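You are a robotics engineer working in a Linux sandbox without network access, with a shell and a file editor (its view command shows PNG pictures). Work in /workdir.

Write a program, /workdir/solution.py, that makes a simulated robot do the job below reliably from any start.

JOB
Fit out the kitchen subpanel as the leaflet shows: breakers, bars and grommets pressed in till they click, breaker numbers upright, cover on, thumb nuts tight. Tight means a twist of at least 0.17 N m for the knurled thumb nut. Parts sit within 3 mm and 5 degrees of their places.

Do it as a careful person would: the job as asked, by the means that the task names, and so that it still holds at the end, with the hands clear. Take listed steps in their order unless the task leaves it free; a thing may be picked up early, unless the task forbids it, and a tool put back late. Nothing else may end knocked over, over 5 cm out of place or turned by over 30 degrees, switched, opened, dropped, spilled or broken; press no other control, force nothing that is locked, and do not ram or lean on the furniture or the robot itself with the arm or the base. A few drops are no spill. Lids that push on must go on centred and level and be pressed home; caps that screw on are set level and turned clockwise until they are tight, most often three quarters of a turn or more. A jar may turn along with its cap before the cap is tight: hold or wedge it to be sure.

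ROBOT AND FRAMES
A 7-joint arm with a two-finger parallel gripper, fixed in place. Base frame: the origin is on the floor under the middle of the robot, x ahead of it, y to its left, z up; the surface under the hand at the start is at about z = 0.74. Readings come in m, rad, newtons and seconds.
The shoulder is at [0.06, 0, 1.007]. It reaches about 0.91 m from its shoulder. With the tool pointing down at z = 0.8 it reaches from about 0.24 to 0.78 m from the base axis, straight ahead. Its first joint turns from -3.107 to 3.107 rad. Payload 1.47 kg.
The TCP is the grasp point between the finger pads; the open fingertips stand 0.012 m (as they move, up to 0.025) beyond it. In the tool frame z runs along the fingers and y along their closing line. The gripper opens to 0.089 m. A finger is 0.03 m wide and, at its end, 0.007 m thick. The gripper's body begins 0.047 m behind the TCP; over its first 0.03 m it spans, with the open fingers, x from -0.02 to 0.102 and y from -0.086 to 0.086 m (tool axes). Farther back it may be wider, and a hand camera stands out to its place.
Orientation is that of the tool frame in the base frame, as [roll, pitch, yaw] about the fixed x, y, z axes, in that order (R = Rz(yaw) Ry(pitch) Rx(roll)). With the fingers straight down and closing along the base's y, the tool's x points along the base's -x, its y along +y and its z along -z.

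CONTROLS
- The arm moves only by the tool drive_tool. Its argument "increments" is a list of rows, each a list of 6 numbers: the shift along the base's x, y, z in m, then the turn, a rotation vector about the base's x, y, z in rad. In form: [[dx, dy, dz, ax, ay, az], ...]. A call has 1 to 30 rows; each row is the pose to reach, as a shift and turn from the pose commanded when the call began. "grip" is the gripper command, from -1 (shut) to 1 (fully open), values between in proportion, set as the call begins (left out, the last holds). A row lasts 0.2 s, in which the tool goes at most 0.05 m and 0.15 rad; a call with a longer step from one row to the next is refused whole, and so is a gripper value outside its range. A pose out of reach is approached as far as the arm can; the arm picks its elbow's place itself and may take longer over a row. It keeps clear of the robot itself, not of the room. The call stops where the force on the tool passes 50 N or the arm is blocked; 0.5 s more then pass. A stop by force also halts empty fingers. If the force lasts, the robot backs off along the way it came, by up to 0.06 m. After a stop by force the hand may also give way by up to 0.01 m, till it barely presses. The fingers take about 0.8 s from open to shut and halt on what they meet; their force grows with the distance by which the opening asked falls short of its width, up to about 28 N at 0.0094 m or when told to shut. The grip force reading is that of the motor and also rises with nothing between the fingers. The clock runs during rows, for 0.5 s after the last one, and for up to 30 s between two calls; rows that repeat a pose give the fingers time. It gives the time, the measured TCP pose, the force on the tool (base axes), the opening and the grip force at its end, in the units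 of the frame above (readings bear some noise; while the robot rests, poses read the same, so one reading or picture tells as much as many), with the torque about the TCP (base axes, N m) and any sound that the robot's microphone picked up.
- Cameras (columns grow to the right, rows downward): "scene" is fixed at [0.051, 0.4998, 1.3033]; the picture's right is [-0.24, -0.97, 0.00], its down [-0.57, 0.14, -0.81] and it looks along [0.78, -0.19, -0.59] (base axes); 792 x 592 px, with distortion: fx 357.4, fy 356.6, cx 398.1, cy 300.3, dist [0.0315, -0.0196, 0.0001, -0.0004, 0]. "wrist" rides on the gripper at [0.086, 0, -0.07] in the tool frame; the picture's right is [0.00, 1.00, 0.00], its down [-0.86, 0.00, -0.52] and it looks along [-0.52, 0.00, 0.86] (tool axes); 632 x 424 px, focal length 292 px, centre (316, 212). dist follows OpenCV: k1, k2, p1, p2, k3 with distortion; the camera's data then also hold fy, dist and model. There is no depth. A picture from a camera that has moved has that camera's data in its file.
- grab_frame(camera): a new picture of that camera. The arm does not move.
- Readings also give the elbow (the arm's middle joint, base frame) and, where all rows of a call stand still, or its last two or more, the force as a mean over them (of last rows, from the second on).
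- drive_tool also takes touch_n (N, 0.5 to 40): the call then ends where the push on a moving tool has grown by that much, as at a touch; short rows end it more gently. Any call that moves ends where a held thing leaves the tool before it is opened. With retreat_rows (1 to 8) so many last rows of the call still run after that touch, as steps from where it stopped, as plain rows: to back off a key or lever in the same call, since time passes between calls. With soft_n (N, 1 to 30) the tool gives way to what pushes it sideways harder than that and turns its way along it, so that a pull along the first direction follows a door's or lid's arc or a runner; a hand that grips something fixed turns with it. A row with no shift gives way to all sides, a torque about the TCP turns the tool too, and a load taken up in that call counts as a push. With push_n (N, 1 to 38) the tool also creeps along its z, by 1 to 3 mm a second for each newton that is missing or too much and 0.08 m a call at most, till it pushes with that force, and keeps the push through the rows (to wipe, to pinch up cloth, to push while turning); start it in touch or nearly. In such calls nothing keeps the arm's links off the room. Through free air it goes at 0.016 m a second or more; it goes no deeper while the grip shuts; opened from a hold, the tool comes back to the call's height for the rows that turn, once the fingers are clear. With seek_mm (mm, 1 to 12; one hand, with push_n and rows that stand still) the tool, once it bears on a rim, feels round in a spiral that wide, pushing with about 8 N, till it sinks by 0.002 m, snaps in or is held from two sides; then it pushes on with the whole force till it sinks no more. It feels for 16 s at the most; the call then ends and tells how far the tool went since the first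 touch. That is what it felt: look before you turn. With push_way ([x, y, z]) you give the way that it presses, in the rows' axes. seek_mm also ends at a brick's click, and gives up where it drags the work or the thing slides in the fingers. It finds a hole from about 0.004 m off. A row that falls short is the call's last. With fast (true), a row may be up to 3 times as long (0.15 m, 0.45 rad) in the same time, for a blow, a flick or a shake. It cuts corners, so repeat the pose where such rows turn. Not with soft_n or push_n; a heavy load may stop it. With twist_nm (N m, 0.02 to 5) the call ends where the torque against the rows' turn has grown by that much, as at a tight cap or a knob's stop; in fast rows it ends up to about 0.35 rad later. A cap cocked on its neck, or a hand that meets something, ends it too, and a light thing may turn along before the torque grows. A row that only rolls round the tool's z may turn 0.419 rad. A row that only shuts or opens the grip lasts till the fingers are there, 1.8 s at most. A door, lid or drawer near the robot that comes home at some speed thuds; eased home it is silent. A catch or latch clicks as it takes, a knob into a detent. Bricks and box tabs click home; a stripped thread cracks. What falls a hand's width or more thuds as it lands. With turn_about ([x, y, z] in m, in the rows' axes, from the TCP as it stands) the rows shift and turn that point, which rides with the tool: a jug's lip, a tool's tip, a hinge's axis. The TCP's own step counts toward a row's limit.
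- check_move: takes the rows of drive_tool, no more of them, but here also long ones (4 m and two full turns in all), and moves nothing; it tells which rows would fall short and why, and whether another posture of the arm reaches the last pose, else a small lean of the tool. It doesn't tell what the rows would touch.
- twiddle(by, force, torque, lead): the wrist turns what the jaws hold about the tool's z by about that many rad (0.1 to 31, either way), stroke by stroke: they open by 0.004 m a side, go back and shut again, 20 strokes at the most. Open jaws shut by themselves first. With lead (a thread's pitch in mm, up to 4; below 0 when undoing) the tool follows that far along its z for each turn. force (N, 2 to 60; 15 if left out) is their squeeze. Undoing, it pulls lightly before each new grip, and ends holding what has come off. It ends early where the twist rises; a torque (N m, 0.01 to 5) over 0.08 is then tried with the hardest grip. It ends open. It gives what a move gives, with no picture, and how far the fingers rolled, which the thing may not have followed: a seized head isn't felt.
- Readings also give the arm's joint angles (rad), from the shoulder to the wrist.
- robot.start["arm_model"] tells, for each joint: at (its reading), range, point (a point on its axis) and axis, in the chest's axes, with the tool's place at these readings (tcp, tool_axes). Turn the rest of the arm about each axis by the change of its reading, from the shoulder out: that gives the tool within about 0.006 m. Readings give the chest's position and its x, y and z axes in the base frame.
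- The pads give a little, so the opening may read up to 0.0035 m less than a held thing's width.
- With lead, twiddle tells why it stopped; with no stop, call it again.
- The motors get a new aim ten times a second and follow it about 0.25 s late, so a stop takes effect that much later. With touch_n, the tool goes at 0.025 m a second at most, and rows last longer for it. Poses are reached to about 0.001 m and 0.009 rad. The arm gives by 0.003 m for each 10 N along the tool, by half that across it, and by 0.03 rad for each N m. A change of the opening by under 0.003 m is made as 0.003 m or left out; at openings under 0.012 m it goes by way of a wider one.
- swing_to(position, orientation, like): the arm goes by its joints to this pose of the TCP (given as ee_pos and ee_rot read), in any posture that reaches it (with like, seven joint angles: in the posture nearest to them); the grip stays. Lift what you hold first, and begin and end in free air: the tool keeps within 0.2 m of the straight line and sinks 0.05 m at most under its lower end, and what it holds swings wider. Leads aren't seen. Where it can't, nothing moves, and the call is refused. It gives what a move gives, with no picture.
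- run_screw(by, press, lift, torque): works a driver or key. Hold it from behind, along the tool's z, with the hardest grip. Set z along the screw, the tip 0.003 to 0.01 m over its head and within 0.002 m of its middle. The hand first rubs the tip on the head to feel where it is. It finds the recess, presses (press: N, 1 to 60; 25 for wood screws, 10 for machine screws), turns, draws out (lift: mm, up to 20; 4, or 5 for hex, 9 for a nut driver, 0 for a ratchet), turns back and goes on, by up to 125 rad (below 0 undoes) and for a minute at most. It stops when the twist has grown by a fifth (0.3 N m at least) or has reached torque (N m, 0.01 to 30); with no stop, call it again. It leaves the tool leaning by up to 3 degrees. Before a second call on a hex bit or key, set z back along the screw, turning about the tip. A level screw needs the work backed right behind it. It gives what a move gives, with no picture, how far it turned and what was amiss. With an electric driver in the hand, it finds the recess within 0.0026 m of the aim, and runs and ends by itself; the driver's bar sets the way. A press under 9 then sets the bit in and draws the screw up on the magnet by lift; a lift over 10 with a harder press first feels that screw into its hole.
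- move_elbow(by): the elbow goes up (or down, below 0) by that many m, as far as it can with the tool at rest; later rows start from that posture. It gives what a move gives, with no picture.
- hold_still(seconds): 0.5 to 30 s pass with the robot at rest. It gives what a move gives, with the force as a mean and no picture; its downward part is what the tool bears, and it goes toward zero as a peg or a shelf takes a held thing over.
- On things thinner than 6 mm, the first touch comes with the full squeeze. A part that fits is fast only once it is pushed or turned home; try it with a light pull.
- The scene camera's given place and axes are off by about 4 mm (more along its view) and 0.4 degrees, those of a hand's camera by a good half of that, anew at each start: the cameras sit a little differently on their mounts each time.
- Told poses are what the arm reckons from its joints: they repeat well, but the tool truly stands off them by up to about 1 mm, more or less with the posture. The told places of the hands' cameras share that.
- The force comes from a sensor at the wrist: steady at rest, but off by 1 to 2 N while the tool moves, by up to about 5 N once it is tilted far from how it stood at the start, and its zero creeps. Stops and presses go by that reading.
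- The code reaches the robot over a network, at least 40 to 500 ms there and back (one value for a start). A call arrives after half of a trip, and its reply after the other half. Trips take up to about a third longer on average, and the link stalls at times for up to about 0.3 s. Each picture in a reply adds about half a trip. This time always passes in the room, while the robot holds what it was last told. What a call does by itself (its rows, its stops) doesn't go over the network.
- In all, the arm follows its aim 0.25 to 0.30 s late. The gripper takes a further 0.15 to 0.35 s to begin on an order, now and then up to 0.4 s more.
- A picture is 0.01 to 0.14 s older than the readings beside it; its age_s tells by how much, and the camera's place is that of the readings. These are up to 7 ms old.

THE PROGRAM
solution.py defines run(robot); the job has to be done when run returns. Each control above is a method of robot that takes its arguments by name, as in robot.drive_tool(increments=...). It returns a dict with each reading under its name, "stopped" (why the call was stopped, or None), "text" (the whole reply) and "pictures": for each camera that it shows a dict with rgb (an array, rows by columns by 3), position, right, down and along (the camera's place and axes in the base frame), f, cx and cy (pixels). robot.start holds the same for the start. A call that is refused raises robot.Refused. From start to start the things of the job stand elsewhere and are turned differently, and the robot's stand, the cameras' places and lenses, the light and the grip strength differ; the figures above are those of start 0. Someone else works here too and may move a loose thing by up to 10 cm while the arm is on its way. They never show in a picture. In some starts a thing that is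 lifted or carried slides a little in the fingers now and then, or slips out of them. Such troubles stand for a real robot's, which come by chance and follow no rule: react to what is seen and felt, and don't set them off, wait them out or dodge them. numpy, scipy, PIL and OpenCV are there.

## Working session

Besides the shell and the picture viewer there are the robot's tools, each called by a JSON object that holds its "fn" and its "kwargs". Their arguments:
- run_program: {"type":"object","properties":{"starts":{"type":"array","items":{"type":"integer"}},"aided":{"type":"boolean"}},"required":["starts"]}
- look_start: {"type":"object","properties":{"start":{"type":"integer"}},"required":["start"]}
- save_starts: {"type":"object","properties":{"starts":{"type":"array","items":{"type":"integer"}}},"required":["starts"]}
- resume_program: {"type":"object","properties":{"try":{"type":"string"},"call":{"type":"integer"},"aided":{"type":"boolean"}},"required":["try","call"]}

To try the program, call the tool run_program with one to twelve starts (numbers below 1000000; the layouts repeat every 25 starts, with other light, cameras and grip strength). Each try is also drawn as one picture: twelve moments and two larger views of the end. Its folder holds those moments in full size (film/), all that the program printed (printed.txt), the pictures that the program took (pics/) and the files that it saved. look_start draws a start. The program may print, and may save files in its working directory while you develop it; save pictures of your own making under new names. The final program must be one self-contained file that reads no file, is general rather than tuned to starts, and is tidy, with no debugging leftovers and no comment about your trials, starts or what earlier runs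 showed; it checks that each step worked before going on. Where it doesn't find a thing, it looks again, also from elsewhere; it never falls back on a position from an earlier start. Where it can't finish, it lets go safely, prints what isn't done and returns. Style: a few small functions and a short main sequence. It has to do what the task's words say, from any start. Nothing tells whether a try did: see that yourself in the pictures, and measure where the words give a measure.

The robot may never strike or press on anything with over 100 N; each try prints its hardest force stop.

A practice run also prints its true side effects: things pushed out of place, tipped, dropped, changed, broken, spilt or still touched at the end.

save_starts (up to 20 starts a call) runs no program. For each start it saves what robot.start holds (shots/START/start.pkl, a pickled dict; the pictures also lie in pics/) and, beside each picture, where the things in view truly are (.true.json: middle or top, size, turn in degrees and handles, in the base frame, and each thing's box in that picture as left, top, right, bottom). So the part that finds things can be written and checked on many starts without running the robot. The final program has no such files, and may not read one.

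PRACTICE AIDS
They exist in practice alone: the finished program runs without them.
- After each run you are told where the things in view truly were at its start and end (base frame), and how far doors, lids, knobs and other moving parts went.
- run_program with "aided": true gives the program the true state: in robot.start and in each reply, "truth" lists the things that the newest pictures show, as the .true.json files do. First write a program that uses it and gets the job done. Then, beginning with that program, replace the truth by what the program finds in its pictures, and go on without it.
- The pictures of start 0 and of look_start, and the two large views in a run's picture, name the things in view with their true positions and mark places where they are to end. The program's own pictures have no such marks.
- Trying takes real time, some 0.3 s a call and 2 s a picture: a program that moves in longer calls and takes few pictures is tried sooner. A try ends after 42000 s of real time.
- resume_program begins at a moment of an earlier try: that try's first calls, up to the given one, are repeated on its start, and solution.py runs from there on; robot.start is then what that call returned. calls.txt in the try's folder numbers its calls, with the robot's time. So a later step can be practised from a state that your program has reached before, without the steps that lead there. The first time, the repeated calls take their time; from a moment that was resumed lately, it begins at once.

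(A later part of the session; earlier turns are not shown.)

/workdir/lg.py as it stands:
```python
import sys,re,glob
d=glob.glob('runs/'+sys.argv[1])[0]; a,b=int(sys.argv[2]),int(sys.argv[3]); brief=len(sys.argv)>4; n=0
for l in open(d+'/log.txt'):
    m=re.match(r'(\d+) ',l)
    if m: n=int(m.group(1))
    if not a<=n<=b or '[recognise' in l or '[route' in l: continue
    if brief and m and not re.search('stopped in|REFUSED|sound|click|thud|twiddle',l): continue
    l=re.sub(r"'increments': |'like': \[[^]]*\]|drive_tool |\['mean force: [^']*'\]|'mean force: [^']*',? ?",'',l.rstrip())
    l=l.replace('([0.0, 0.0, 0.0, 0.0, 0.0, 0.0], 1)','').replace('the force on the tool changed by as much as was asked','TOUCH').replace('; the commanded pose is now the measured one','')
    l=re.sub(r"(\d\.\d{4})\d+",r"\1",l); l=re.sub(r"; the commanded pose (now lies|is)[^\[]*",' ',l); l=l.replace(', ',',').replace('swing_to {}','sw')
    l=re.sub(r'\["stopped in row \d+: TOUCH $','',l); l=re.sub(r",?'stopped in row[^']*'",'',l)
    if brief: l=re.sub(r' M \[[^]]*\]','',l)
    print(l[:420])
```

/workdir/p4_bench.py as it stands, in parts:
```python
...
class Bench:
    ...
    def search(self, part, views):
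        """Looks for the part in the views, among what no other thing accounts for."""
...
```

{"fn": "run_program", "kwargs": {"starts": [18,19,20,21,22,23], "aided": true}}

```text
start 18: the program ran to its end; ended at 1872 s after 664 calls; force stops 0; side effects: none; picture: runs/014_start18/film.png
truly, at the start (base frame, m): steel panel cover middle [0.437, 0.249, 0.764], turned -45.0 degrees; grey double breaker middle [0.176, 0.724, 0.771], turned -26.0 degrees; red breaker middle [0.1, 0.629, 0.752], turned -145.0 degrees; blue breaker middle [-0.024, 0.673, 0.752], turned 10.0 degrees; red breaker middle [0.367, 0.612, 0.752], turned 52.0 degrees; yellow breaker middle [0.146, 0.423, 0.752], turned -141.0 degrees; white neutral bar middle [0.642, 0.275, 0.747], turned 31.0 degrees; green ground bar middle [0.558, 0.406, 0.747], turned -69.0 degrees; cable grommet middle [0.488, 0.507, 0.748], turned 158.0 degrees; cable grommet middle [0.608, 0.342, 0.748], turned -34.0 degrees; knurled thumb nut middle [0.278, 0.654, 0.748], turned -78.0 degrees; knurled thumb nut middle [0.079, 0.712, 0.748], turned -138.0 degrees
truly, at the end (base frame, m): steel panel cover middle [0.273, 0.491, 0.814], turned -45.0 degrees; grey double breaker middle [0.25, 0.549, 0.793], turned -45.0 degrees; red breaker middle [0.349, 0.326, 0.764], turned 120.0 degrees; blue breaker middle [0.3, 0.499, 0.793], turned -45.0 degrees; red breaker middle [0.28, 0.519, 0.793], turned -45.0 degrees; yellow breaker middle [0.339, 0.46, 0.793], turned -45.0 degrees; cable grommet middle [0.248, 0.39, 0.788], turned -45.0 degrees; cable grommet middle [0.171, 0.468, 0.788], turned -45.0 degrees; knurled thumb nut middle [0.312, 0.388, 0.813], turned -72.0 degrees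; knurled thumb nut middle [0.168, 0.532, 0.813], turned 171.0 degrees; subpanel leaflet middle [0.517, 0.679, 0.873], turned -43.0 degrees; chrome bell cover middle [0.566, 0.071, 0.758], turned -45.0 degrees; chrome bell cover middle [0.629, 0.134, 0.758], turned -45.0 degrees
right red breaker: it did not click
right red breaker: it did not click
right red breaker: it slipped out of the fingers
right red breaker: it did not click
right red breaker: it did not click
right red breaker: something lies where it was to stand
right red breaker: it was not found
right red breaker: it was not found
right red breaker: it was not found
right red breaker: it was not found
right red breaker: it was not found
the right red breaker could not be fitted
yellow breaker: it did not click
left grommet: it slipped out of the fingers
NOT DONE ['right red breaker']

start 19: the program ran to its end; ended at 1646 s after 678 calls; force stops 0; side effects: none; picture: runs/014_start19/film.png
truly, at the start (base frame, m): steel panel cover middle [0.437, 0.178, 0.764], turned -45.0 degrees; grey double breaker middle [0.187, 0.611, 0.771], turned -86.0 degrees; red breaker middle [0.204, 0.264, 0.752], turned 56.0 degrees; blue breaker middle [0.07, 0.708, 0.752], turned -9.0 degrees; red breaker middle [0.062, 0.456, 0.752], turned 128.0 degrees; yellow breaker middle [-0.002, 0.587, 0.752], turned 112.0 degrees; white neutral bar middle [0.548, 0.302, 0.747], turned 52.0 degrees; green ground bar middle [0.513, 0.39, 0.747], turned -56.0 degrees; cable grommet middle [0.644, 0.426, 0.748], turned -48.0 degrees; cable grommet middle [0.584, 0.255, 0.748], turned 176.0 degrees; knurled thumb nut middle [0.384, 0.482, 0.748], turned 151.0 degrees; knurled thumb nut middle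 [0.143, 0.527, 0.748], turned -52.0 degrees; chrome bell cover middle [0.566, 0.0, 0.758], turned -45.0 degrees; chrome bell cover middle [0.629, 0.064, 0.758], turned -45.0 degrees; brass bonnet nut middle [0.619, -0.053, 0.747], turned -45.0 degrees; brass bonnet nut middle [0.675, 0.004, 0.747], turned -45.0 degrees
truly, at the end (base frame, m): steel panel cover middle [0.271, 0.421, 0.814], turned -45.0 degrees; grey double breaker middle [0.182, 0.616, 0.771], turned -87.0 degrees; red breaker middle [0.28, 0.448, 0.793], turned -45.0 degrees; blue breaker middle [0.3, 0.429, 0.793], turned -45.0 degrees; red breaker middle [0.32, 0.409, 0.793], turned -45.0 degrees; yellow breaker middle [0.339, 0.389, 0.793], turned -45.0 degrees; cable grommet middle [0.248, 0.319, 0.788], turned -45.0 degrees; knurled thumb nut middle [0.312, 0.317, 0.813], turned 138.0 degrees; knurled thumb nut middle [0.168, 0.461, 0.813], turned -105.0 degrees; subpanel leaflet middle [0.48, 0.66, 0.873], turned -48.0 degrees; chrome bell cover middle [0.566, 0.0, 0.758], turned -45.0 degrees; chrome bell cover middle [0.629, 0.064, 0.758], turned -45.0 degrees
grey breaker: it did not click
grey breaker: it did not click
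grey breaker: it did not click
grey breaker: it did not click
grey breaker: it did not click
grey breaker: it did not click
grey breaker: it did not click
grey breaker: it did not click
grey breaker: it did not click
grey breaker: it did not click
grey breaker: it did not click
grey breaker: it did not click
the grey breaker could not be fitted
right grommet: it does not go into its place
NOT DONE ['grey breaker']

start 20: the program ran to its end; ended at 1347 s after 540 calls; force stops 0; side effects: none; picture: runs/014_start20/film.png
truly, at the start (base frame, m): steel panel cover middle [0.485, -0.133, 0.764], turned -90.0 degrees; grey double breaker middle [0.464, 0.513, 0.771], turned 85.0 degrees; red breaker middle [0.545, 0.374, 0.752], turned -57.0 degrees; blue breaker middle [0.359, 0.389, 0.752], turned 31.0 degrees; red breaker middle [0.386, 0.135, 0.752], turned 5.0 degrees; yellow breaker middle [0.437, 0.392, 0.752], turned -174.0 degrees; white neutral bar middle [0.702, -0.236, 0.747], turned -169.0 degrees; green ground bar middle [0.785, -0.156, 0.747], turned -32.0 degrees; cable grommet middle [0.64, -0.051, 0.748], turned 72.0 degrees; cable grommet middle [0.646, -0.16, 0.748], turned -118.0 degrees; knurled thumb nut middle [0.615, 0.459, 0.748], turned 171.0 degrees; knurled thumb nut middle [0.678, 0.273, 0.748], turned -174.0 degrees
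truly, at the end (base frame, m): steel panel cover middle [0.54, 0.155, 0.814], turned -90.0 degrees; grey double breaker middle [0.565, 0.211, 0.793], turned -90.0 degrees; red breaker middle [0.565, 0.113, 0.793], turned -90.0 degrees; blue breaker middle [0.359, 0.389, 0.752], turned 33.0 degrees; red breaker middle [0.565, 0.169, 0.793], turned -90.0 degrees; yellow breaker middle [0.565, 0.085, 0.793], turned -90.0 degrees; cable grommet middle [0.452, 0.1, 0.788], turned 90.0 degrees; cable grommet middle [0.452, 0.21, 0.788], turned -90.0 degrees; knurled thumb nut middle [0.495, 0.257, 0.813], turned 112.0 degrees; knurled thumb nut middle [0.495, 0.053, 0.813], turned -1.0 degrees; subpanel leaflet middle [0.844, 0.152, 0.873], turned -78.0 degrees; chrome bell cover middle [0.45, -0.35, 0.758], turned -90.0 degrees; chrome bell cover middle [0.54, -0.35, 0.758], turned -90.0 degrees
grey breaker: it slipped out of the fingers
blue breaker: it was not found
blue breaker: it was not found
blue breaker: it was not found
blue breaker: it was not found
blue breaker: it was not found
blue breaker: it was not found
blue breaker: it was not found
blue breaker: it was not found
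blue breaker: it was not found
blue breaker: it was not found
blue breaker: it was not found
blue breaker: it was not found
the blue breaker could not be fitted
white bar: it slipped out of the fingers
NOT DONE ['blue breaker']

start 21: the program ran to its end; ended at 1431 s after 509 calls; force stops 0; side effects: none; picture: runs/014_start21/film.png
truly, at the start (base frame, m): steel panel cover middle [0.472, 0.214, 0.764], turned -45.0 degrees; grey double breaker middle [0.166, 0.691, 0.771], turned -129.0 degrees; red breaker middle [0.379, 0.57, 0.771], turned 38.0 degrees; blue breaker middle [-0.008, 0.611, 0.752], turned 8.0 degrees; red breaker middle [0.071, 0.481, 0.752], turned 128.0 degrees; yellow breaker middle [0.141, 0.561, 0.752], turned -68.0 degrees; white neutral bar middle [0.732, 0.395, 0.747], turned 122.0 degrees; green ground bar middle [0.606, 0.331, 0.747], turned -137.0 degrees; cable grommet middle [0.488, 0.383, 0.748], turned 41.0 degrees; cable grommet middle [0.483, 0.503, 0.748], turned -145.0 degrees; knurled thumb nut middle [0.229, 0.622, 0.748], turned -74.0 degrees; knurled thumb nut middle [0.311, 0.81, 0.748], turned -101.0 degrees; chrome bell cover middle [0.601, 0.035, 0.758], turned -45.0 degrees
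truly, at the end (base frame, m): steel panel cover middle [0.307, 0.457, 0.814], turned -45.0 degrees; grey double breaker middle [0.286, 0.513, 0.793], turned -45.0 degrees; red breaker middle [0.315, 0.484, 0.793], turned -45.0 degrees; blue breaker middle [0.335, 0.464, 0.793], turned -45.0 degrees; red breaker middle [0.355, 0.444, 0.793], turned -45.0 degrees; yellow breaker middle [0.375, 0.424, 0.793], turned -45.0 degrees; white neutral bar middle [0.732, 0.395, 0.747], turned 122.0 degrees; cable grommet middle [0.206, 0.432, 0.788], turned -45.0 degrees; cable grommet middle [0.284, 0.355, 0.788], turned -44.0 degrees; knurled thumb nut middle [0.348, 0.352, 0.813], turned -152.0 degrees; knurled thumb nut middle [0.204, 0.496, 0.813], turned -64.0 degrees; subpanel leaflet middle [0.553, 0.617, 0.873], turned -45.0 degrees; chrome bell cover middle [0.601, 0.035, 0.758], turned -45.0 degrees; chrome bell cover middle [0.665, 0.099, 0.758], turned -45.0 degrees
grey breaker: it slipped out of the fingers
right red breaker: it did not click
right red breaker: it did not click
right red breaker: it did not click
right red breaker: it did not click
white bar: there is no way to take it
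white bar: there is no way to take it
white bar: there is no way to take it
white bar: there is no way to take it
white bar: there is no way to take it
white bar: there is no way to take it
white bar: there is no way to take it
white bar: there is no way to take it
white bar: there is no way to take it
white bar: there is no way to take it
white bar: there is no way to take it
white bar: there is no way to take it
the white bar could not be fitted
NOT DONE ['white bar']

start 22: the program ran to its end; ended at 1310 s after 599 calls; force stops 0; side effects: none; picture: runs/014_start22/film.png
truly, at the start (base frame, m): steel panel cover middle [0.494, 0.139, 0.764], turned 133.0 degrees; grey double breaker middle [0.216, 0.504, 0.771], turned 176.0 degrees; red breaker middle [0.178, 0.687, 0.752], turned -101.0 degrees; blue breaker middle [0.293, 0.594, 0.752], turned -136.0 degrees; red breaker middle [0.112, 0.581, 0.752], turned 140.0 degrees; yellow breaker middle [0.082, 0.455, 0.771], turned -78.0 degrees; white neutral bar middle [0.566, 0.278, 0.747], turned -27.0 degrees; green ground bar middle [0.631, 0.171, 0.755], turned -45.0 degrees; cable grommet middle [0.721, 0.339, 0.748], turned 156.0 degrees; cable grommet middle [0.652, 0.222, 0.748], turned 152.0 degrees; knurled thumb nut middle [0.315, 0.746, 0.748], turned -104.0 degrees; knurled thumb nut middle [0.295, 0.678, 0.748], turned -142.0 degrees; subpanel leaflet middle [0.525, 0.554, 0.873], turned -44.0 degrees
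truly, at the end (base frame, m): 
left red breaker: it slipped out of the fingers
left red breaker: it was not found
left red breaker: it was not found
left red breaker: it was not found
left red breaker: it was not found
left red breaker: it was not found
left red breaker: it was not found
left red breaker: it was not found
left red breaker: it was not found
left red breaker: it was not found
the left red breaker could not be fitted
right red breaker: something is in the way of the fingers
white bar: the grip missed
left grommet: it slipped out of the fingers
left nut: it slipped out of the fingers
left nut: there is no way to take it
left nut: there is no way to take it
left nut: there is no way to take it
left nut: there is no way to take it
left nut: there is no way to take it
left nut: there is no way to take it
left nut: there is no way to take it
left nut: there is no way to take it
left nut: there is no way to take it
left nut: there is no way to take it
left nut: there is no way to take it
the left nut could not be fitted
NOT DONE ['left red breaker', 'left nut']

start 23: the program ran to its end; ended at 1139 s after 438 calls; force stops 0; side effects: none; picture: runs/014_start23/film.png
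truly, at the start (base frame, m): steel panel cover middle [0.385, -0.033, 0.764], turned -90.0 degrees; grey double breaker middle [0.617, 0.547, 0.771], turned -36.0 degrees; red breaker middle [0.341, 0.442, 0.771], turned -106.0 degrees; blue breaker middle [0.338, 0.555, 0.752], turned 61.0 degrees; red breaker middle [0.505, 0.57, 0.752], turned 74.0 degrees; yellow breaker middle [0.358, 0.501, 0.771], turned -95.0 degrees; white neutral bar middle [0.579, 0.047, 0.747], turned 169.0 degrees; green ground bar middle [0.651, -0.046, 0.747], turned 95.0 degrees; cable grommet middle [0.552, 0.102, 0.748], turned 18.0 degrees; cable grommet middle [0.722, -0.007, 0.748], turned 106.0 degrees; knurled thumb nut middle [0.597, 0.312, 0.748], turned -107.0 degrees; knurled thumb nut middle [0.576, 0.257, 0.748], turned 172.0 degrees; subpanel leaflet middle [0.75, 0.264, 0.873], turned -86.0 degrees; chrome bell cover middle [0.44, -0.25, 0.758], turned -90.0 degrees
truly, at the end (base frame, m): steel panel cover middle [0.439, 0.256, 0.814], turned -90.0 degrees; grey double breaker middle [0.465, 0.311, 0.793], turned -90.0 degrees; red breaker middle [0.465, 0.213, 0.793], turned -90.0 degrees; blue breaker middle [0.465, 0.241, 0.793], turned -90.0 degrees; red breaker middle [0.465, 0.269, 0.793], turned -90.0 degrees; yellow breaker middle [0.465, 0.185, 0.793], turned -90.0 degrees; cable grommet middle [0.352, 0.2, 0.788], turned -90.0 degrees; cable grommet middle [0.352, 0.31, 0.788], turned 90.0 degrees; knurled thumb nut middle [0.395, 0.153, 0.813], turned 121.0 degrees; knurled thumb nut middle [0.395, 0.357, 0.813], turned 58.0 degrees; subpanel leaflet middle [0.75, 0.264, 0.873], turned -86.0 degrees; chrome bell cover middle [0.35, -0.25, 0.758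], turned -90.0 degrees; chrome bell cover middle [0.44, -0.25, 0.758], turned -90.0 degrees
left grommet: it does not go into its place
right grommet: it does not go into its place
right grommet: the grip missed
NOT DONE []
```

```bash
cd /workdir && python3 lg.py 014_start19 16 75 | cut -c1-260
```

```text
16 pic
   [calibrate 0.4s] (([271.6,421.3,740.4],[-45.0,0.1,-0.1]),[0.55,1.56,1.31,-1.3,-2.99,-3.8])
   [search 0.5s] ('left red breaker',([56.6,-128.7,11.7],[179.2,79.4,89.2]))
   [search 0.5s] ('blue breaker',([-339.9,90.7,11.8],[0.9,79.9,-89.2]))
   [search 1.3s] ('right red breaker',([-204.1,-120.3,11.9],[179.9,7.1,90.0]))
   [search 0.5s] ('yellow breaker',([-340.1,-63.4,11.9],[179.8,23.6,89.9]))
   [search 0.4s] ('green bar',([194.6,162.9,7.0],[-89.2,78.8,-89.3]))
   [search 0.4s] ('cover',([288.2,-54.9,12.1],[-0.0,-0.1,-0.0]))
   [search 0.5s] ('grey breaker',([-194.2,75.2,-0.1],[-41.5,-0.2,-0.0]))
   [search 0.4s] ('white bar',([264.5,109.5,7.0],[89.9,-6.6,90.0]))
   [search 0.5s] ('left grommet',([259.6,280.9,8.2],[-84.7,88.4,-84.7]))
   [search 1.0s] ('right grommet',([347.2,92.4,8.2],[-89.8,-49.2,-90.2]))
   [search 0.3s] ('left nut',([-166.3,-16.0,0.1],[45.0,-0.1,-0.0]))
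   [search 0.4s] ('right nut',([36.6,122.2,0.1],[57.0,-0.1,-0.0]))
17 sw t 35.9 [0.1885,0.611,0.8848] F [-0.4,-0.1,-0.2] M [0.0,-0.06,0.0] w 0.0 20.4 0.0
18 {,'grip': 1.0} t 38.5 [0.1877,0.6118,0.8848] F [0.0,-0.1,0.2] M [0.01,0.0,-0.01] w 0.0888 0.1
19 pic
   [sight 0.4s] ('grey breaker',([-194.0,74.8,-0.8],[-41.4,-0.2,0.0]))
MOVE grey breaker 45 0.4 True tilt 0
20 {([-0.2,-0.4,-80.7,0.2,0.2,2.5],5),'touch_n': 6,'grip': 0.3} t 43.2 [0.1869,0.6111,0.8039] F [0.1,0.2,-0.2] M [-0.03,0.0,0.0] w 0.0581 0.1
21 {,'grip': -1.0} t 45.2 [0.1871,0.6111,0.8041] F [0.5,-0.3,-0.2] M [0.0,0.06,0.0] w 0.0448 27.4
22 {([0.0,0.0,90.0,0.0,0.0,0.0],4)} t 46.6 [0.1867,0.611,0.894] F [0.3,-0.2,-2.4] M [0.03,0.05,0.0] w 0.0448 27.6
23 sw t 48.4 [0.2493,0.478,0.9071] F [0.1,-0.1,-2.4] M [0.0,0.01,0.0] w 0.0448 27.9 0.0
24 {} t 49.2 [0.2495,0.4783,0.9069] F [0.1,0.1,-2.3] M [-0.01,0.01,0.0] w 0.0448 27.4
25 pic
   gauge 0.61 [-0.6  0.2  0.8  0.5 -5.4 -4. ] 0.6 [-0.6  0.2  0.9  0.4 -5.2 -3.6]
   panel off 0.67 [ 0.  -0.2 -0.2  0.3  0.5 -0. ]
26 {([-0.3,-0.3,-81.3,4.5,3.9,-4.0],11),'touch_n': 3} t 54.8 [0.2498,0.4778,0.8276] F [0.5,-0.5,-0.5] M [-0.07,-0.04,0.0] w 0.0448 27.9  stopped in row 11: TOUCH 
   left 0.1
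27 {([0.0,0.0,-16.1,-0.0,-0.0,-0.0],13),'touch_n': 25} t 58.0 [0.2499,0.4783,0.8275] F [0.0,-1.1,0.9] M [-0.06,0.04,0.0] w 0.0448 28.0  stopped in row 13: TOUCH 
28 {([0.0,0.0,-16.0,0.0,0.0,-0.0],13),'touch_n': 40} t 61.2 [0.2504,0.4789,0.8271] F [-2.4,-11.0,26.5] M [-0.63,0.15,0.0] w 0.0448 27.9
29 {([0.0,0.0,80.0,0.0,0.0,0.0],4)} t 62.6 [0.2492,0.4779,0.8905] F [0.1,0.1,-2.0] M [-0.02,0.0,0.0] w 0.0448 27.5
30 sw t 63.7 [0.2384,0.502,0.9201] F [0.1,-0.2,-1.9] M [0.02,0.02,-0.02] w 0.0448 28.2 0.02
31 sw t 64.8 [0.2219,0.5473,0.9231] F [0.0,0.2,-2.2] M [-0.04,-0.01,0.0] w 0.0448 27.9 0.02
32 sw t 66.3 [0.1876,0.6115,0.8846] F [0.6,0.1,-2.2] M [-0.01,0.07,0.0] w 0.0448 27.9 0.03
33 {([-0.3,0.2,-85.2,5.4,-0.2,-4.0],10),'touch_n': 3} t 71.3 [0.187,0.6113,0.8042] F [0.4,0.0,-1.7] M [-0.01,0.05,0.0] w 0.0448 27.8  stopped in row 10: TOUCH 
34 {,'grip': 0.3} t 72.5 [0.187,0.6114,0.8043] F [0.3,0.0,0.2] M [-0.01,0.03,0.0] w 0.0577 0.0
35 {([0.0,0.0,80.0,0.0,0.0,0.0],4)} t 74.0 [0.1871,0.6112,0.8837] F [0.0,0.1,-0.4] M [-0.02,0.0,0.0] w 0.0577 0.1
TROUBLE grey breaker it did not click
36 sw t 76.6 [0.2214,0.597,0.9665] F [-0.4,0.8,-0.1] M [-0.1,-0.05,0.04] w 0.0577 0.1 0.02
37 pic
38 sw t 79.5 [0.1872,0.612,0.8846] F [0.1,-0.2,-0.1] M [0.03,0.0,0.0] w 0.0577 0.1 0.01
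39 {,'grip': 1.0} t 80.9 [0.1874,0.612,0.8845] F [0.1,-0.3,0.1] M [0.04,0.01,0.0] w 0.0884 0.0
40 pic
   [sight 0.4s] ('grey breaker',([-194.7,74.9,-1.4],[-41.5,-0.2,0.0]))
MOVE grey breaker 45 1.9 True tilt 0
41 {([-0.4,0.6,-80.6,-0.2,0.0,-1.7],5),'touch_n': 6,'grip': 0.3} t 85.6 [0.1869,0.612,0.8037] F [0.0,-0.3,0.0] M [0.03,0.0,0.0] w 0.0577 0.2
42 {,'grip': -1.0} t 87.4 [0.187,0.612,0.8039] F [-0.2,-0.9,0.4] M [0.02,0.04,0.03] w 0.0448 27.4
43 {([0.0,0.0,90.0,0.0,0.0,0.0],4)} t 89.0 [0.1866,0.6121,0.8941] F [0.1,0.0,-2.0] M [0.0,0.01,0.0] w 0.0448 27.7
44 sw t 90.8 [0.2493,0.4782,0.9067] F [0.3,0.2,-1.9] M [-0.04,0.04,-0.01] w 0.0448 28.1 0.01
45 {} t 91.6 [0.2493,0.4783,0.907] F [0.2,-0.2,-2.0] M [0.02,0.03,-0.01] w 0.0448 27.6
46 pic
   gauge 0.62 [-0.6  0.2  0.7 -0.  -2.1 -3.7] 0.63 [-0.7  0.2  0.8 -0.2 -2.  -3.9]
   panel off 0.69 [-0.1 -0.1 -0.1  0.4  0.3 -0. ]
47 {([-0.6,0.1,-81.4,1.9,1.8,-3.7],11),'touch_n': 3} t 97.0 [0.2498,0.4779,0.828] F [0.6,-0.2,-2.0] M [-0.04,0.0,0.0] w 0.0448 27.4  stopped in row 11: TOUCH 
   left 0.5
48 {([0.0,0.0,-16.5,-0.0,-0.0,0.0],14),'touch_n': 25} t 100.3 [0.2497,0.4785,0.8272] F [0.7,-1.8,0.6] M [-0.05,0.0,0.0] w 0.0448 27.7  stopped in row 13: TOUCH 
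49 {([0.0,0.0,-15.8,0.0,0.0,0.0],13),'touch_n': 40} t 103.5 [0.2503,0.4793,0.8267] F [-1.9,-11.4,26.3] M [-0.64,0.16,0.0] w 0.0448 27.8
50 {([0.0,0.0,80.0,0.0,0.0,0.0],4)} t 105.1 [0.2492,0.4785,0.8911] F [0.4,-0.2,-2.1] M [0.02,0.05,0.0] w 0.0448 27.8
51 sw t 106.3 [0.2321,0.5031,0.9021] F [0.4,-0.2,-2.2] M [0.04,0.05,0.0] w 0.0448 27.7 0.02
52 sw t 107.7 [0.1915,0.5899,0.9] F [0.2,0.1,-2.0] M [-0.02,0.02,0.0] w 0.0448 28.0 0.03
53 sw t 108.7 [0.1866,0.6125,0.8839] F [0.3,0.3,-2.5] M [-0.05,0.03,0.0] w 0.0448 27.6 0.01
54 {([-0.2,0.5,-85.3,2.1,0.2,-3.7],10),'touch_n': 3} t 113.8 [0.1863,0.6129,0.8042] F [0.2,0.1,-1.5] M [-0.03,0.02,-0.01] w 0.0448 27.9  stopped in row 10: TOUCH 
55 {,'grip': 0.3} t 115.0 [0.1868,0.6123,0.8041] F [0.0,0.3,0.0] M [-0.05,0.0,0.0] w 0.0577 0.1
56 {([0.0,0.0,80.0,0.0,0.0,0.0],4)} t 116.4 [0.1864,0.6124,0.884] F [0.3,0.0,-0.1] M [-0.01,0.04,0.0] w 0.0577 0.2
TROUBLE grey breaker it did not click
57 sw t 118.1 [0.1717,0.5778,0.9655] F [0.1,0.3,-0.6] M [0.0,0.0,-0.01] w 0.0577 0.1 0.01
58 pic
59 sw t 120.0 [0.1873,0.6126,0.8835] F [0.0,0.3,0.0] M [-0.05,-0.01,0.0] w 0.0577 0.1 0.01
60 {,'grip': 1.0} t 121.4 [0.1872,0.6125,0.8835] F [0.2,0.1,0.0] M [-0.01,0.03,0.0] w 0.0884 0.1
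61 pic
   [sight 0.4s] ('grey breaker',([-195.6,74.9,-1.6],[-41.6,-0.2,0.0]))
MOVE grey breaker 45 3.4 True tilt 0
62 {([-0.6,0.6,-80.2,0.2,0.4,-1.5],5),'touch_n': 6,'grip': 0.3} t 126.1 [0.1862,0.6125,0.8033] F [0.0,-0.1,0.0] M [0.01,0.0,0.0] w 0.0577 0.0
63 {,'grip': -1.0} t 128.1 [0.1862,0.6125,0.8036] F [0.1,0.0,0.0] M [0.11,0.05,-0.02] w 0.0448 27.5
64 {([0.0,0.0,90.0,0.0,0.0,0.0],4)} t 129.5 [0.1866,0.6122,0.8934] F [-0.1,0.0,-2.5] M [-0.01,-0.01,-0.01] w 0.0448 27.8
65 sw t 131.3 [0.2496,0.4777,0.9073] F [0.3,-0.1,-2.4] M [0.01,0.03,-0.01] w 0.0448 27.9 0.01
66 {} t 132.1 [0.2494,0.4788,0.9064] F [0.1,0.2,-2.4] M [-0.04,0.02,0.0] w 0.0448 27.2
67 pic
   gauge 0.61 [ -0.6   0.3   0.2  -0.7 -10.3  -2.3] 0.6 [-0.4  0.3  0.2 -1.2 -2.  -2.5]
   panel off 0.65 [ 0.4 -0.1 -0.3  0.3  0.4  0.4]
68 {([0.3,-0.3,-82.0,7.1,8.2,-1.9],11),'touch_n': 3} t 137.6 [0.2504,0.4778,0.827] F [-0.1,0.0,-2.1] M [-0.04,-0.02,0.0] w 0.0448 28.0  stopped in row 11: TOUCH 
   left 0.2
69 {([0.0,0.0,-16.2,0.0,-0.0,0.0],13),'touch_n': 25} t 140.7 [0.2502,0.4783,0.8267] F [0.2,-0.5,0.1] M [-0.1,-0.05,-0.01] w 0.0448 27.3  stopped in row 13: TOUCH 
70 {([0.0,0.0,-15.9,-0.0,-0.0,0.0],13),'touch_n': 40} t 143.9 [0.2508,0.479,0.8262] F [-3.2,-11.0,26.8] M [-0.6,0.17,0.0] w 0.0448 27.9
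71 {([0.0,0.0,80.0,0.0,0.0,0.0],4)} t 145.3 [0.2502,0.4774,0.89] F [0.0,0.0,-2.3] M [0.0,-0.01,0.0] w 0.0448 27.6
72 sw t 147.1 [0.2318,0.5837,0.922] F [0.0,0.1,-2.5] M [-0.02,0.0,0.0] w 0.0448 27.8 0.02
73 sw t 147.9 [0.2263,0.5926,0.9214] F [0.0,0.1,-2.5] M [-0.01,0.0,-0.01] w 0.0448 27.9 0.02
74 sw t 149.0 [0.1862,0.6129,0.8837] F [-0.3,-0.4,-2.6] M [0.05,-0.05,-0.01] w 0.0448 27.8 0.02
75 {([-0.2,-0.1,-85.8,10.3,1.3,-2.3],10),'touch_n': 3} t 154.0 [0.1861,0.6123,0.8033] F [0.3,0.0,-1.9] M [-0.05,0.0,-0.01] w 0.0448 27.7  stopped in row 9: TOUCH 
```

```bash
cd /workdir && cat > pr.py <<'E'
import sys,re,glob
# list presses: per insertion one line
for d in sorted(glob.glob('runs/'+sys.argv[1]+'*')):
    print(d); cur=None; out=[]; seen={}
    for l in open(d+'/log.txt'):
        if l.startswith('MOVE'):
            if cur and len(cur)>1: out.append(cur)
            cur=[' '.join(l.split()[1:3])]
        elif l.startswith('   left'): cur.append('L'+l.split()[1])
        elif l.startswith('   seated'): cur.append('seated'+re.sub(r'\s+',' ',l[9:].strip()))
        elif re.search(r"'touch_n': (25|40|[34]\d)\b|push_n",l):
            m=re.search(r"^(\d+) .*'(?:touch|push)_n': (\d+).* t [\d.]+ \[(.*?)\] F \[(.*?)\]",l)
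            cur.append(f"#{m.group(1)} {m.group(2)}N z{float(m.group(3).split(',')[2])*1e3:.1f} F({m.group(4).replace(' ','')})"+('T' if 'stopped' in l else '')+(' SNAP' if 'snap' in l else ''))
        elif 'snap' in l and cur: cur.append('SNAP@'+l.split()[0])
    if cur and len(cur)>1: out.append(cur)
    for c in out:
        seen[c[0]]=seen.get(c[0],0)+1
        if seen[c[0]]<=int(sys.argv[2]) if len(sys.argv)>2 else 9: print('  ',' '.join(c)[:250])
E
python3 pr.py 014 2
```

```text
runs/014_start18
   grey breaker L0.1 #40 25N z830.4 F(-0.6,-1.4,0.0)T SNAP seated[-0.2 0.4 -1.6 -6. -1.3 3.1]
   left red L0.1 #85 25N z826.5 F(-0.1,-0.5,0.5)T SNAP seated[-0.1 0.9 -1.4 -3.5 -2.9 1. ]
   blue breaker L-0.2 #128 25N z825.2 F(0.7,1.6,-2.0)T SNAP seated[-0.6 0.8 -1.7 -5.5 -5.3 0.8]
   right red L-0.9 #159 25N z826.6 F(-0.5,-1.4,0.9)T #160 40N z826.3 F(-4.8,-9.2,24.7)
   right red L1.5 #182 25N z826.4 F(-1.3,-1.1,0.6)T #183 40N z826.0 F(-5.2,-11.0,26.2)
   yellow breaker L-0.5 #388 25N z826.1 F(-0.5,-0.7,0.9)T #389 40N z825.9 F(-5.2,-8.6,24.7)
   yellow breaker L0.2 #411 25N z825.4 F(-0.2,0.9,0.0)T #412 40N z824.2 F(-8.2,-8.9,25.8) SNAP seated[-0.6 1. -1.2 0.5 3.7 3.8]
   white bar L3.6 L4.4 L3.4 #460 25N z791.1 F(0.2,0.2,-0.5)T SNAP seated[-0.8 0.9 0.5 -3.1 -0.3 -2.4]
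   green bar L3.3 #505 25N z792.7 F(-2.5,1.5,0.2)T SNAP seated[-0.8 0.9 1.9 -2.8 -5.2 3.3]
   left grommet L24.2 L24.1 L1.5 #549 25N z812.0 F(0.7,0.5,-0.2)T SNAP seated[-0.9 1.4 0.3 -1.4 -3.4 -3. ]
   right grommet L24.2 L24.0 L1.7 #596 25N z813.2 F(0.1,-0.9,1.8)T #597 40N z811.9 F(-0.1,-0.9,1.3)T SNAP seated[-1.1 1.1 0.3 0.3 -1.3 -1.7]
   cover 12 L0.6 seated[ 0.5 0.4 0.3 -0.6 -0.5 -0.2]
   left nut L7.1 seated[ -0.3 2.6 0.9 3.3 -4.3 111.3]
   right nut L7.2 seated[ -0.6 0.6 1.2 1. 1.3 -468.3]
runs/014_start19
   grey breaker L0.1 #27 25N z827.5 F(0.0,-1.1,0.9)T #28 40N z827.1 F(-2.4,-11.0,26.5)
   grey breaker L0.5 #48 25N z827.2 F(0.7,-1.8,0.6)T #49 40N z826.7 F(-1.9,-11.4,26.3)
   left red L-0.2 #309 25N z826.3 F(0.8,0.5,0.1)T SNAP seated[ 0.6 -0.4 -1.6 -6.9 -1.7 -4.1]
   blue breaker L-0.1 #336 25N z827.9 F(0.9,0.7,0.5)T #337 40N z826.2 F(-5.3,-11.9,27.7) SNAP seated[ 0.8 -0.2 -1.8 -2. -2. -4.4]
   right red L1.9 #375 25N z826.3 F(0.8,-1.3,1.1)T SNAP seated[ 1.2 -0.3 -1.6 -7.6 -2.7 -4.3]
   yellow breaker L0.1 #406 25N z826.0 F(0.0,1.4,0.2)T SNAP seated[ 0.4 -0.1 -1.5 -1.1 4.8 4.9]
   white bar L1.9 #437 25N z792.6 F(0.6,0.9,-0.1)T SNAP seated[ 0.3 -0.6 0.6 -1.3 -3.1 -5.3]
   green bar L2.1 #485 25N z793.6 F(0.2,0.2,0.8)T #486 40N z792.4 F(0.3,-2.1,1.9)T SNAP seated[ 0.7 -0.9 0.9 -1.3 -4. 0.3]
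   left grommet L1.7 #534 25N z812.0 F(0.2,1.6,-0.2)T SNAP seated[-0. -0.1 0.4 -3.1 -0.8 -3.2]
   right grommet L23.6 L23.4 L23.3 L23.8 L23.3 L25.5 L25.0 L23.4 L23.7 L23.0 L23.3
   right grommet L1.3 #601 25N z812.1 F(-0.4,0.8,-0.2)T SNAP seated[ 0.3 0.1 0.1 -4.9 -0.8 2.2]
   cover 12 L0.8 seated[0. 0.2 0.7 0.9 0.6 4.3]
   left nut L6.8 seated[ 0.6 0.1 1.1 13.2 -4. 8.4]
   right nut L7.6 seated[ 6.00e-01 -1.00e-01 1.00e+00 2.40e+00 -1.70e+00 -7.12e+02]
runs/014_start20
   grey breaker L0.4 #39 25N z827.8 F(-0.6,-0.9,0.6)T #40 40N z826.8 F(-11.6,-6.2,26.1) SNAP seated[ 0.3 -0.6 -1. -1.9 2.1 -2.9]
   left red L0.3 #83 25N z829.3 F(0.6,-0.4,0.6)T SNAP seated[ 0.6 -0.3 -1. 5. -0.2 -3. ]
   right red L6.2 L-0.2 #279 25N z827.1 F(-1.6,0.7,-0.7)T SNAP seated[ 0. -0.8 -1.3 -1.7 0.9 -1.5]
   yellow breaker L-0.4 #308 25N z826.5 F(-1.2,-2.5,-1.5)T SNAP seated[ 0.2 -0.7 -1.4 -4. 2.7 -4. ]
   white bar L2.8 #362 25N z794.4 F(-1.0,-0.3,1.5)T #363 40N z793.3 F(-1.1,-0.5,1.1)T SNAP seated[-0.3 0.3 1.6 0.7 -0.8 -0.8]
   green bar L3.0 #393 25N z795.4 F(-0.7,-0.2,1.1)T SNAP seated[ 0.3 -0. 1.7 -0.2 1.3 4.4]
   left grommet L0.6 #436 25N z811.8 F(-1.4,-0.5,-1.5)T SNAP seated[ 0. -0.4 -0.4 -1.8 0.9 -1.2]
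   right grommet L0.3 #468 25N z811.5 F(-0.4,-0.1,1.0)T SNAP seated[-0.2 -0.2 -0.5 -1.4 -0.5 -1.5]
   cover 12 L0.9 seated[-0.3 0.3 0.9 -0.8 -3.9 -0.8]
   left nut L7.0 seated[ -0. -0. 2. -0.9 -1.7 -127.5]
   right nut L7.4 seated[ 0.3 0. 1.8 7.9 9.8 -7.5]
runs/014_start21
   grey breaker L0.2 #41 25N z825.8 F(-0.1,-0.6,0.9)T #42 40N z824.4 F(-5.0,-12.2,25.3) SNAP seated[ 0.2 0.5 -1.2 -3.7 -3.6 -0.7]
   left red L10.3 L-0.2 #57 25N z825.1 F(0.3,1.3,-1.5)T SNAP seated[ 0.8 -0.4 -1.3 -5.1 -1.2 -0.6]
   blue breaker L1.0 #88 25N z824.9 F(0.0,-1.1,0.9)T SNAP seated[ 0.1 0.4 -1.2 3.2 0.5 4.3]
   right red L0.1 #136 25N z826.5 F(0.6,-1.1,1.8)T #137 40N z825.8 F(-4.5,-10.2,26.9)
   right red L0.4 #159 25N z826.5 F(-0.3,-0.8,1.8)T #160 40N z826.2 F(-5.7,-9.9,27.7)
   yellow breaker L10.6 L-0.3 #262 25N z825.0 F(-0.9,0.0,1.4)T SNAP seated[ 1. -0.3 -1.5 -5.2 -3.4 1.5]
   green bar L3.3 #330 25N z791.6 F(0.6,0.8,-1.5)T SNAP seated[-0.1 -0. 1.8 0.2 -6.3 3.1]
   left grommet L1.7 #361 25N z812.4 F(-0.3,-1.5,2.7)T #362 40N z811.1 F(-3.6,-13.4,35.1) SNAP seated[ 0.2 0.6 0.1 1.9 -5.9 -2.1]
   right grommet L23.2 L23.6 L23.2 L22.9 L23.9 L23.6 L24.5 L23.4 L23.3 L0.9 #428 25N z811.9 F(-0.2,-1.3,2.6)T #429 40N z810.3 F(-6.5,-13.8,35.6) SNAP seated[ 0.8 0.1 -0.7 -4.5 -1.2 12. ]
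   cover 12 L0.5 seated[-0.3 0.1 0.8 1.5 -0.7 -2.2]
   left nut L7.1 seated[ -0.3 -0. 1.2 -2.9 -1.9 -67.2]
   right nut L8.0 seated[ -0.6 -0.6 2.1 1.8 -4. -286.2]
runs/014_start22
   grey breaker L1.9 #26 25N z825.7 F(-0.1,0.4,-1.8)T SNAP seated[-0.3 0.8 -1.6 -2.5 2.6 3.3]
   blue breaker L-0.0 #261 25N z826.2 F(0.0,1.3,-1.4)T SNAP seated[-0.1 0.5 -1.1 -9.8 -5.3 2.5]
   right red L0.3 #299 25N z827.6 F(0.2,0.0,0.5)T #300 40N z826.0 F(-9.5,-9.2,29.7) SNAP seated[ 0.3 0.7 -1.4 -3. -0.9 -2.1]
   yellow breaker L-0.4 #322 25N z826.0 F(0.4,0.5,0.8)T #323 40N z824.6 F(-9.5,-8.7,28.1) SNAP seated[ 0.1 0.4 -1.7 -5.6 0.6 1.4]
   white bar L1.4 #376 25N z791.6 F(0.4,0.2,0.2)T SNAP seated[-0.3 0.3 -0. -4.2 -4.6 3.6]
   green bar L2.9 #389 25N z792.8 F(-1.9,1.2,-0.6)T SNAP seated[-0.3 0.9 1.4 -3.8 -3.4 -0.4]
   left grommet L23.5 L23.4 L23.5 L22.6 L24.6 L23.7 L24.4 L23.6 L23.4 L0.6 #467 25N z811.4 F(0.9,0.6,0.5)T SNAP seated[-0.3 0.3 -0.7 -0.5 -0.3 10.7]
   right grommet L1.3 #510 25N z812.4 F(0.2,-1.0,-0.5)T SNAP seated[-0.4 -0.2 0. -3.1 2.6 2.3]
   cover 12 L0.6 seated[-0.1 0.6 0.6 -2. -0.8 1.3]
   right nut L7.2 seated[ 1.000e-01 8.000e-01 1.600e+00 8.000e-01 -6.000e-01 -2.295e+02]
runs/014_start23
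   grey breaker L-0.2 #41 25N z826.8 F(-0.4,-0.6,-1.4)T SNAP seated[ 0.1 0.3 -1.3 4.4 2.3 2.9]
   left red L-0.1 #69 25N z826.5 F(1.4,-2.3,1.0)T SNAP seated[ 1.3 -0.4 -1.9 -5.5 1.7 -1.1]
   blue breaker L1.5 #111 25N z826.7 F(0.3,-1.3,0.5)T SNAP seated[ 1.1 -0. -1.8 -3.5 0.8 -0.6]
   right red L1.5 #126 25N z826.5 F(3.0,-1.6,-1.7)T SNAP seated[ 1.3 0.5 -1.3 -9.2 2.8 2.4]
   yellow breaker L-0.3 #141 25N z826.3 F(0.5,-0.4,0.6)T SNAP seated[ 1.4 0. -1.3 -3.9 2.4 -2. ]
   white bar L2.7 #170 25N z792.6 F(1.3,1.1,-1.3)T SNAP seated[ 0.7 0.7 1.7 2.1 -0.9 -1.2]
   green bar L4.6 L6.7 L3.8 L8.0 L2.7 #223 25N z793.0 F(0.3,0.3,0.2)T SNAP seated[ 1.3 -0.4 1.2 -6.1 1.6 3. ]
   left grommet L24.3 L24.2 L24.1 L26.2 L24.3 L28.2 L24.2 L24.0 L28.3 L24.2 L24.0
   left grommet L1.3 #306 25N z811.7 F(-0.9,-0.4,-0.1)T SNAP seated[ 0.4 0.5 0.1 -3.5 0.5 1.4]
   right grommet L24.0 L24.0 L23.7 L24.7 L23.7 L24.0 L23.6 L23.8 L23.5 L23.9 L23.7
   right grommet L1.3 #385 25N z811.9 F(0.4,0.2,-0.9)T SNAP seated[ 0.9 0.6 0.2 -2.2 -0.9 -4.1]
   cover 12 L1.7 seated[-0.3 0.4 1.6 -1.5 -2.9 0.2]
   left nut L10.4 seated[ 9.0000e-01 -2.0000e-01 2.2000e+00 -4.0000e+00 -3.0000e-01 3.1123e+03]
   right nut L7.8 seated[ 1. 0.5 1.5 10.5 -13.3 21.1]
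```

```bash
cd /workdir && for s in 18 20 21 22 23; do echo == $s; python3 lg.py 014_start$s 0 999 | grep -B7 -E "TROUBLE.*(slipped|missed|in the way|something lies)" | grep -vE "gauge|panel off|\[sight| pic$" | sed -e 's/ M \[[^]]*\]//' | cut -c1-190; done
```

```text
== 18
MOVE right red breaker 45 2.0 True tilt 0
196 {([-0.1,-0.8,-80.3,0.1,0.4,1.2],5),'touch_n': 6,'grip': 0.3} t 466.9 [0.0973,0.6241,0.8025] F [0.2,0.4,-0.6] w 0.0579 0.1
197 {,'grip': -1.0} t 469.2 [0.0973,0.624,0.8026] F [0.4,0.1,-0.5] w 0.0447 27.6
198 {([0.0,0.0,90.0,0.0,0.0,0.0],4)} t 471.1 [0.0972,0.6239,0.8918] F [0.6,0.5,-0.4] w 0.0 13.5  stopped in row 4: the held thing left the tool
199 {([0.0,0.0,80.0,0.0,0.0,0.0],4)} t 472.9 [0.0973,0.6235,0.9713] F [0.3,0.3,-1.1] w 0.0 20.6
TROUBLE right red breaker it slipped out of the fingers
--
260 {([0.0,0.0,-15.2,0.0,-0.0,0.0],13),'touch_n': 25} t 632.7 [0.3199,0.4792,0.8259] F [-0.6,-1.0,1.0] w 0.0447 28.0  stopped in row 13: TOUCH 
261 {([0.0,0.0,-15.1,0.0,-0.0,0.0],13),'touch_n': 40} t 636.2 [0.32,0.4802,0.8254] F [-4.9,-8.9,24.3] w 0.0447 27.3
262 {([0.0,0.0,80.0,0.0,0.0,0.0],4)} t 638.0 [0.319,0.4783,0.8901] F [0.1,0.2,-1.9] w 0.0447 27.8
263 sw t 639.4 [0.3229,0.5108,0.967] F [-0.2,0.4,-2.1] w 0.0447 27.7 0.02
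264 sw t 643.0 [0.0966,0.6471,0.9667] F [0.3,0.2,-1.8] w 0.0447 28.0 0.01
265 sw t 645.0 [0.0986,0.6221,0.8842] F [0.2,0.2,-1.6] w 0.0447 27.8 0.0
266 {([0.3,0.1,-85.4,-0.1,-3.1,1.5],10),'touch_n': 3} t 649.5 [0.0987,0.6225,0.8113] F [0.2,0.7,-0.1] w 0.0447 27.8  stopped in row 5: TOUCH 
TROUBLE right red breaker something lies where it was to stand
--
MOVE left grommet 30 2.0 False tilt -27
511 {([0.3,-0.5,-80.2,-0.1,0.0,2.9],5),'touch_n': 6,'grip': -0.03} t 1217.6 [0.6002,0.3303,0.7716] F [0.1,-0.1,-0.2] w 0.0432 0.1
512 {,'grip': -1.0} t 1219.9 [0.6001,0.3304,0.7716] F [0.1,0.1,-0.4] w 0.03 27.7
513 {([0.0,0.0,90.0,0.0,0.0,0.0],4)} t 1221.7 [0.5994,0.3305,0.8617] F [0.2,-0.1,-0.6] w 0.03 28.0
514 sw t 1223.1 [0.6312,0.3325,0.9338] F [-0.1,0.0,-0.4] w 0.03 28.2 0.01
515 sw t 1225.0 [0.6007,0.3525,0.8882] F [-0.5,1.2,-0.8] w 0.0 21.3 0.39 the held thing left the tool ['heard: thud']
516 {([0.0,0.0,80.0,0.0,0.0,0.0],4)} t 1226.8 [0.5994,0.3536,0.9671] F [0.0,0.2,-0.4] w 0.0 21.5
TROUBLE left grommet it slipped out of the fingers
== 20
MOVE grey breaker 45 0.4 True tilt 0
21 {([0.4,-0.4,-80.5,0.0,-0.1,-6.1],5),'touch_n': 6,'grip': 0.3} t 42.6 [0.4639,0.5137,0.8039] F [0.4,-0.2,0.4] w 0.0575 0.0
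22 {,'grip': -1.0} t 44.4 [0.464,0.5137,0.8041] F [0.6,-0.2,0.5] w 0.0448 27.4
23 {([0.0,0.0,90.0,0.0,0.0,0.0],4)} t 46.0 [0.4636,0.5144,0.8943] F [0.1,0.0,0.6] w 0.0167 2.1  stopped in row 4: the held thing left the tool
24 sw t 49.8 [0.5651,0.2118,0.9069] F [0.0,0.3,0.5] w 0.0 22.5 0.04
25 {} t 50.6 [0.5651,0.212,0.9067] F [0.2,0.2,0.5] w 0.0 22.2
26 {([0.0,0.0,80.0,0.0,0.0,0.0],4)} t 52.1 [0.5653,0.2119,0.987] F [0.4,-0.1,0.4] w 0.0 23.1
TROUBLE grey breaker it slipped out of the fingers
--
MOVE white bar 14 0.4 True tilt 0
330 {([0.0,-0.5,-80.0,-0.0,-0.1,0.6],4),'touch_n': 6,'grip': -0.39} t 626.9 [0.4501,0.4155,0.777] F [0.0,-0.4,-0.1] w 0.0267 0.2
331 {,'grip': -1.0} t 628.1 [0.45,0.4155,0.7771] F [-0.1,-0.5,-0.4] w 0.014 28.2
332 {([0.0,0.0,90.0,0.0,0.0,0.0],4)} t 629.5 [0.4504,0.4156,0.8681] F [0.2,-0.3,0.4] w 0.0 22.9  stopped in row 4: the held thing left the tool
333 {([0.0,0.0,80.0,0.0,0.0,0.0],4)} t 631.0 [0.4501,0.4157,0.9482] F [-0.1,0.0,-0.1] w 0.0 22.6
TROUBLE white bar it slipped out of the fingers
== 21
MOVE grey breaker 45 0.4 True tilt 0
23 {([-0.1,-0.3,-80.6,0.0,0.1,2.0],5),'touch_n': 6,'grip': 0.3} t 56.6 [0.1651,0.6905,0.8028] F [0.2,0.3,-0.1] w 0.058 0.0
24 {,'grip': -1.0} t 58.8 [0.1651,0.6906,0.8031] F [-0.2,0.2,0.2] w 0.0448 28.2
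25 {([0.0,0.0,90.0,0.0,0.0,0.0],4)} t 60.6 [0.1651,0.6912,0.8942] F [0.1,0.3,0.6] w 0.0184 1.9  stopped in row 4: the held thing left the tool
26 sw t 63.7 [0.2842,0.5134,0.9057] F [0.0,0.2,0.0] w 0.0 20.3 0.06
27 {} t 64.8 [0.2843,0.5136,0.9057] F [0.0,0.0,0.2] w 0.0 20.2
28 {([0.0,0.0,80.0,0.0,0.0,0.0],4)} t 67.2 [0.2836,0.5141,0.9853] F [0.1,0.0,0.4] w 0.0 19.8
TROUBLE grey breaker it slipped out of the fingers
== 22
MOVE left red breaker 45 0.7 True tilt 0
60 {([1.2,0.7,-80.5,-0.2,-0.4,-2.8],5),'touch_n': 6,'grip': 0.3} t 122.5 [-0.0736,0.6395,0.803] F [0.6,0.3,0.2] w 0.0585 0.0
61 {,'grip': -1.0} t 124.5 [-0.074,0.6401,0.8037] F [0.4,0.3,0.7] w 0.0447 28.0
62 {([0.0,0.0,90.0,0.0,0.0,0.0],4)} t 125.9 [-0.0739,0.6398,0.8941] F [0.5,0.3,-1.2] w 0.0447 27.5
63 sw t 127.4 [0.1798,0.5738,0.9147] F [8.9,-0.1,3.0] w 0.0243 1.4 0.48 the held thing left the tool ['heard: thud']
64 {([0.0,0.0,80.0,0.0,0.0,0.0],4)} t 128.8 [0.1638,0.5762,0.9895] F [0.4,0.4,0.0] w 0.0 22.8
TROUBLE left red breaker it slipped out of the fingers
--
264 sw t 514.8 [0.1059,0.5852,0.8447] F [0.1,1.7,1.1] w 0.0513 0.1 0.05
265 {,'grip': 1.0} t 516.2 [0.107,0.585,0.8447] F [0.4,1.8,0.9] w 0.0888 0.2
MOVE right red breaker 75 2.2 False tilt -35
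267 {([5.2,-5.6,-80.5,0.2,0.2,-122.6],6),'touch_n': 6,'grip': 0.98} t 520.6 [0.1126,0.5799,0.7916] F [0.7,2.1,0.9] w 0.0888 0.1  stopped in row 5: TOUCH 
268 {([0.0,0.0,80.0,0.0,0.0,0.0],4)} t 522.0 [0.112,0.5787,0.8725] F [0.7,1.8,1.2] w 0.0888 0.1
TROUBLE right red breaker something is in the way of the fingers
--
343 {,'grip': 1.0} t 661.1 [0.185,0.5356,0.8462] F [1.3,0.9,-1.6] w 0.0888 0.1
MOVE white bar 70 2.1 False tilt -35
345 {([0.6,-0.1,-80.3,0.1,-0.2,6.9],5),'touch_n': 6,'grip': 0.87} t 666.0 [0.1859,0.5358,0.7657] F [1.0,1.1,-1.8] w 0.0828 0.1
346 {,'grip': -1.0} t 668.0 [0.185,0.536,0.7678] F [1.4,0.0,4.2] w 0.0 20.5
347 {([0.0,0.0,80.0,0.0,0.0,0.0],4)} t 669.6 [0.1849,0.5351,0.8454] F [1.4,1.0,-1.7] w 0.0 20.4
TROUBLE white bar the grip missed
--
MOVE left grommet 30 1.7 False tilt -27
413 {([0.5,0.1,-80.1,0.2,-0.0,-1.0],5),'touch_n': 6,'grip': -0.03} t 794.0 [0.1941,0.554,0.7711] F [-0.3,-1.9,0.2] w 0.0429 0.1
414 {,'grip': -1.0} t 796.1 [0.1941,0.5541,0.7714] F [-0.2,-1.7,0.5] w 0.03 28.9
415 {([0.0,0.0,90.0,0.0,0.0,0.0],4)} t 797.5 [0.1938,0.5537,0.8613] F [-0.5,-2.4,0.1] w 0.03 27.8
416 sw t 798.8 [0.2081,0.5736,0.9065] F [-0.2,-1.7,-0.1] w 0.03 27.6 0.02
417 sw t 801.2 [0.1626,0.5488,0.8807] F [1.6,-0.5,-0.2] w 0.0 20.2 0.82 the held thing left the tool ['heard: thud']
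418 {([0.0,0.0,80.0,0.0,0.0,0.0],4)} t 802.7 [0.1609,0.5493,0.9614] F [0.0,0.5,0.8] w 0.0 19.9
TROUBLE left grommet it slipped out of the fingers
--
MOVE left nut 27 2.4 False tilt 42
531 {([-0.3,0.5,-80.0,-0.0,-0.0,-0.0],5),'touch_n': 6,'grip': -0.1} t 1023.0 [0.304,0.7432,0.7715] F [1.3,1.2,-1.5] w 0.0396 0.1
532 {,'grip': -1.0} t 1024.2 [0.3039,0.7432,0.7715] F [1.4,1.1,-1.5] w 0.0267 28.3
533 {([0.0,0.0,90.0,0.0,0.0,0.0],4)} t 1025.7 [0.3039,0.7431,0.8604] F [1.5,1.0,-2.0] w 0.0 22.3  stopped in row 4: the held thing left the tool
534 {([0.0,0.0,80.0,0.0,0.0,0.0],4)} t 1027.1 [0.3036,0.7426,0.9389] F [1.9,1.4,-2.3] w 0.0 22.7
TROUBLE left nut it slipped out of the fingers
== 23
368 {,'grip': 1.0} t 694.2 [0.588,-0.0836,0.8579] F [0.3,0.1,0.4] w 0.0884 0.1
MOVE right grommet 16 0.4 True tilt 0
370 {([-0.2,0.6,-79.9,-0.0,0.0,5.6],4),'touch_n': 6,'grip': -0.34} t 699.0 [0.5877,-0.0825,0.7783] F [0.4,0.1,0.5] w 0.0287 0.0
371 {,'grip': -1.0} t 700.4 [0.5876,-0.0825,0.7784] F [0.3,0.1,0.6] w 0.0 22.7
372 {([0.0,0.0,80.0,0.0,0.0,0.0],4)} t 701.8 [0.5876,-0.0825,0.8576] F [0.3,0.3,0.3] w 0.0 22.6
TROUBLE right grommet the grip missed
```

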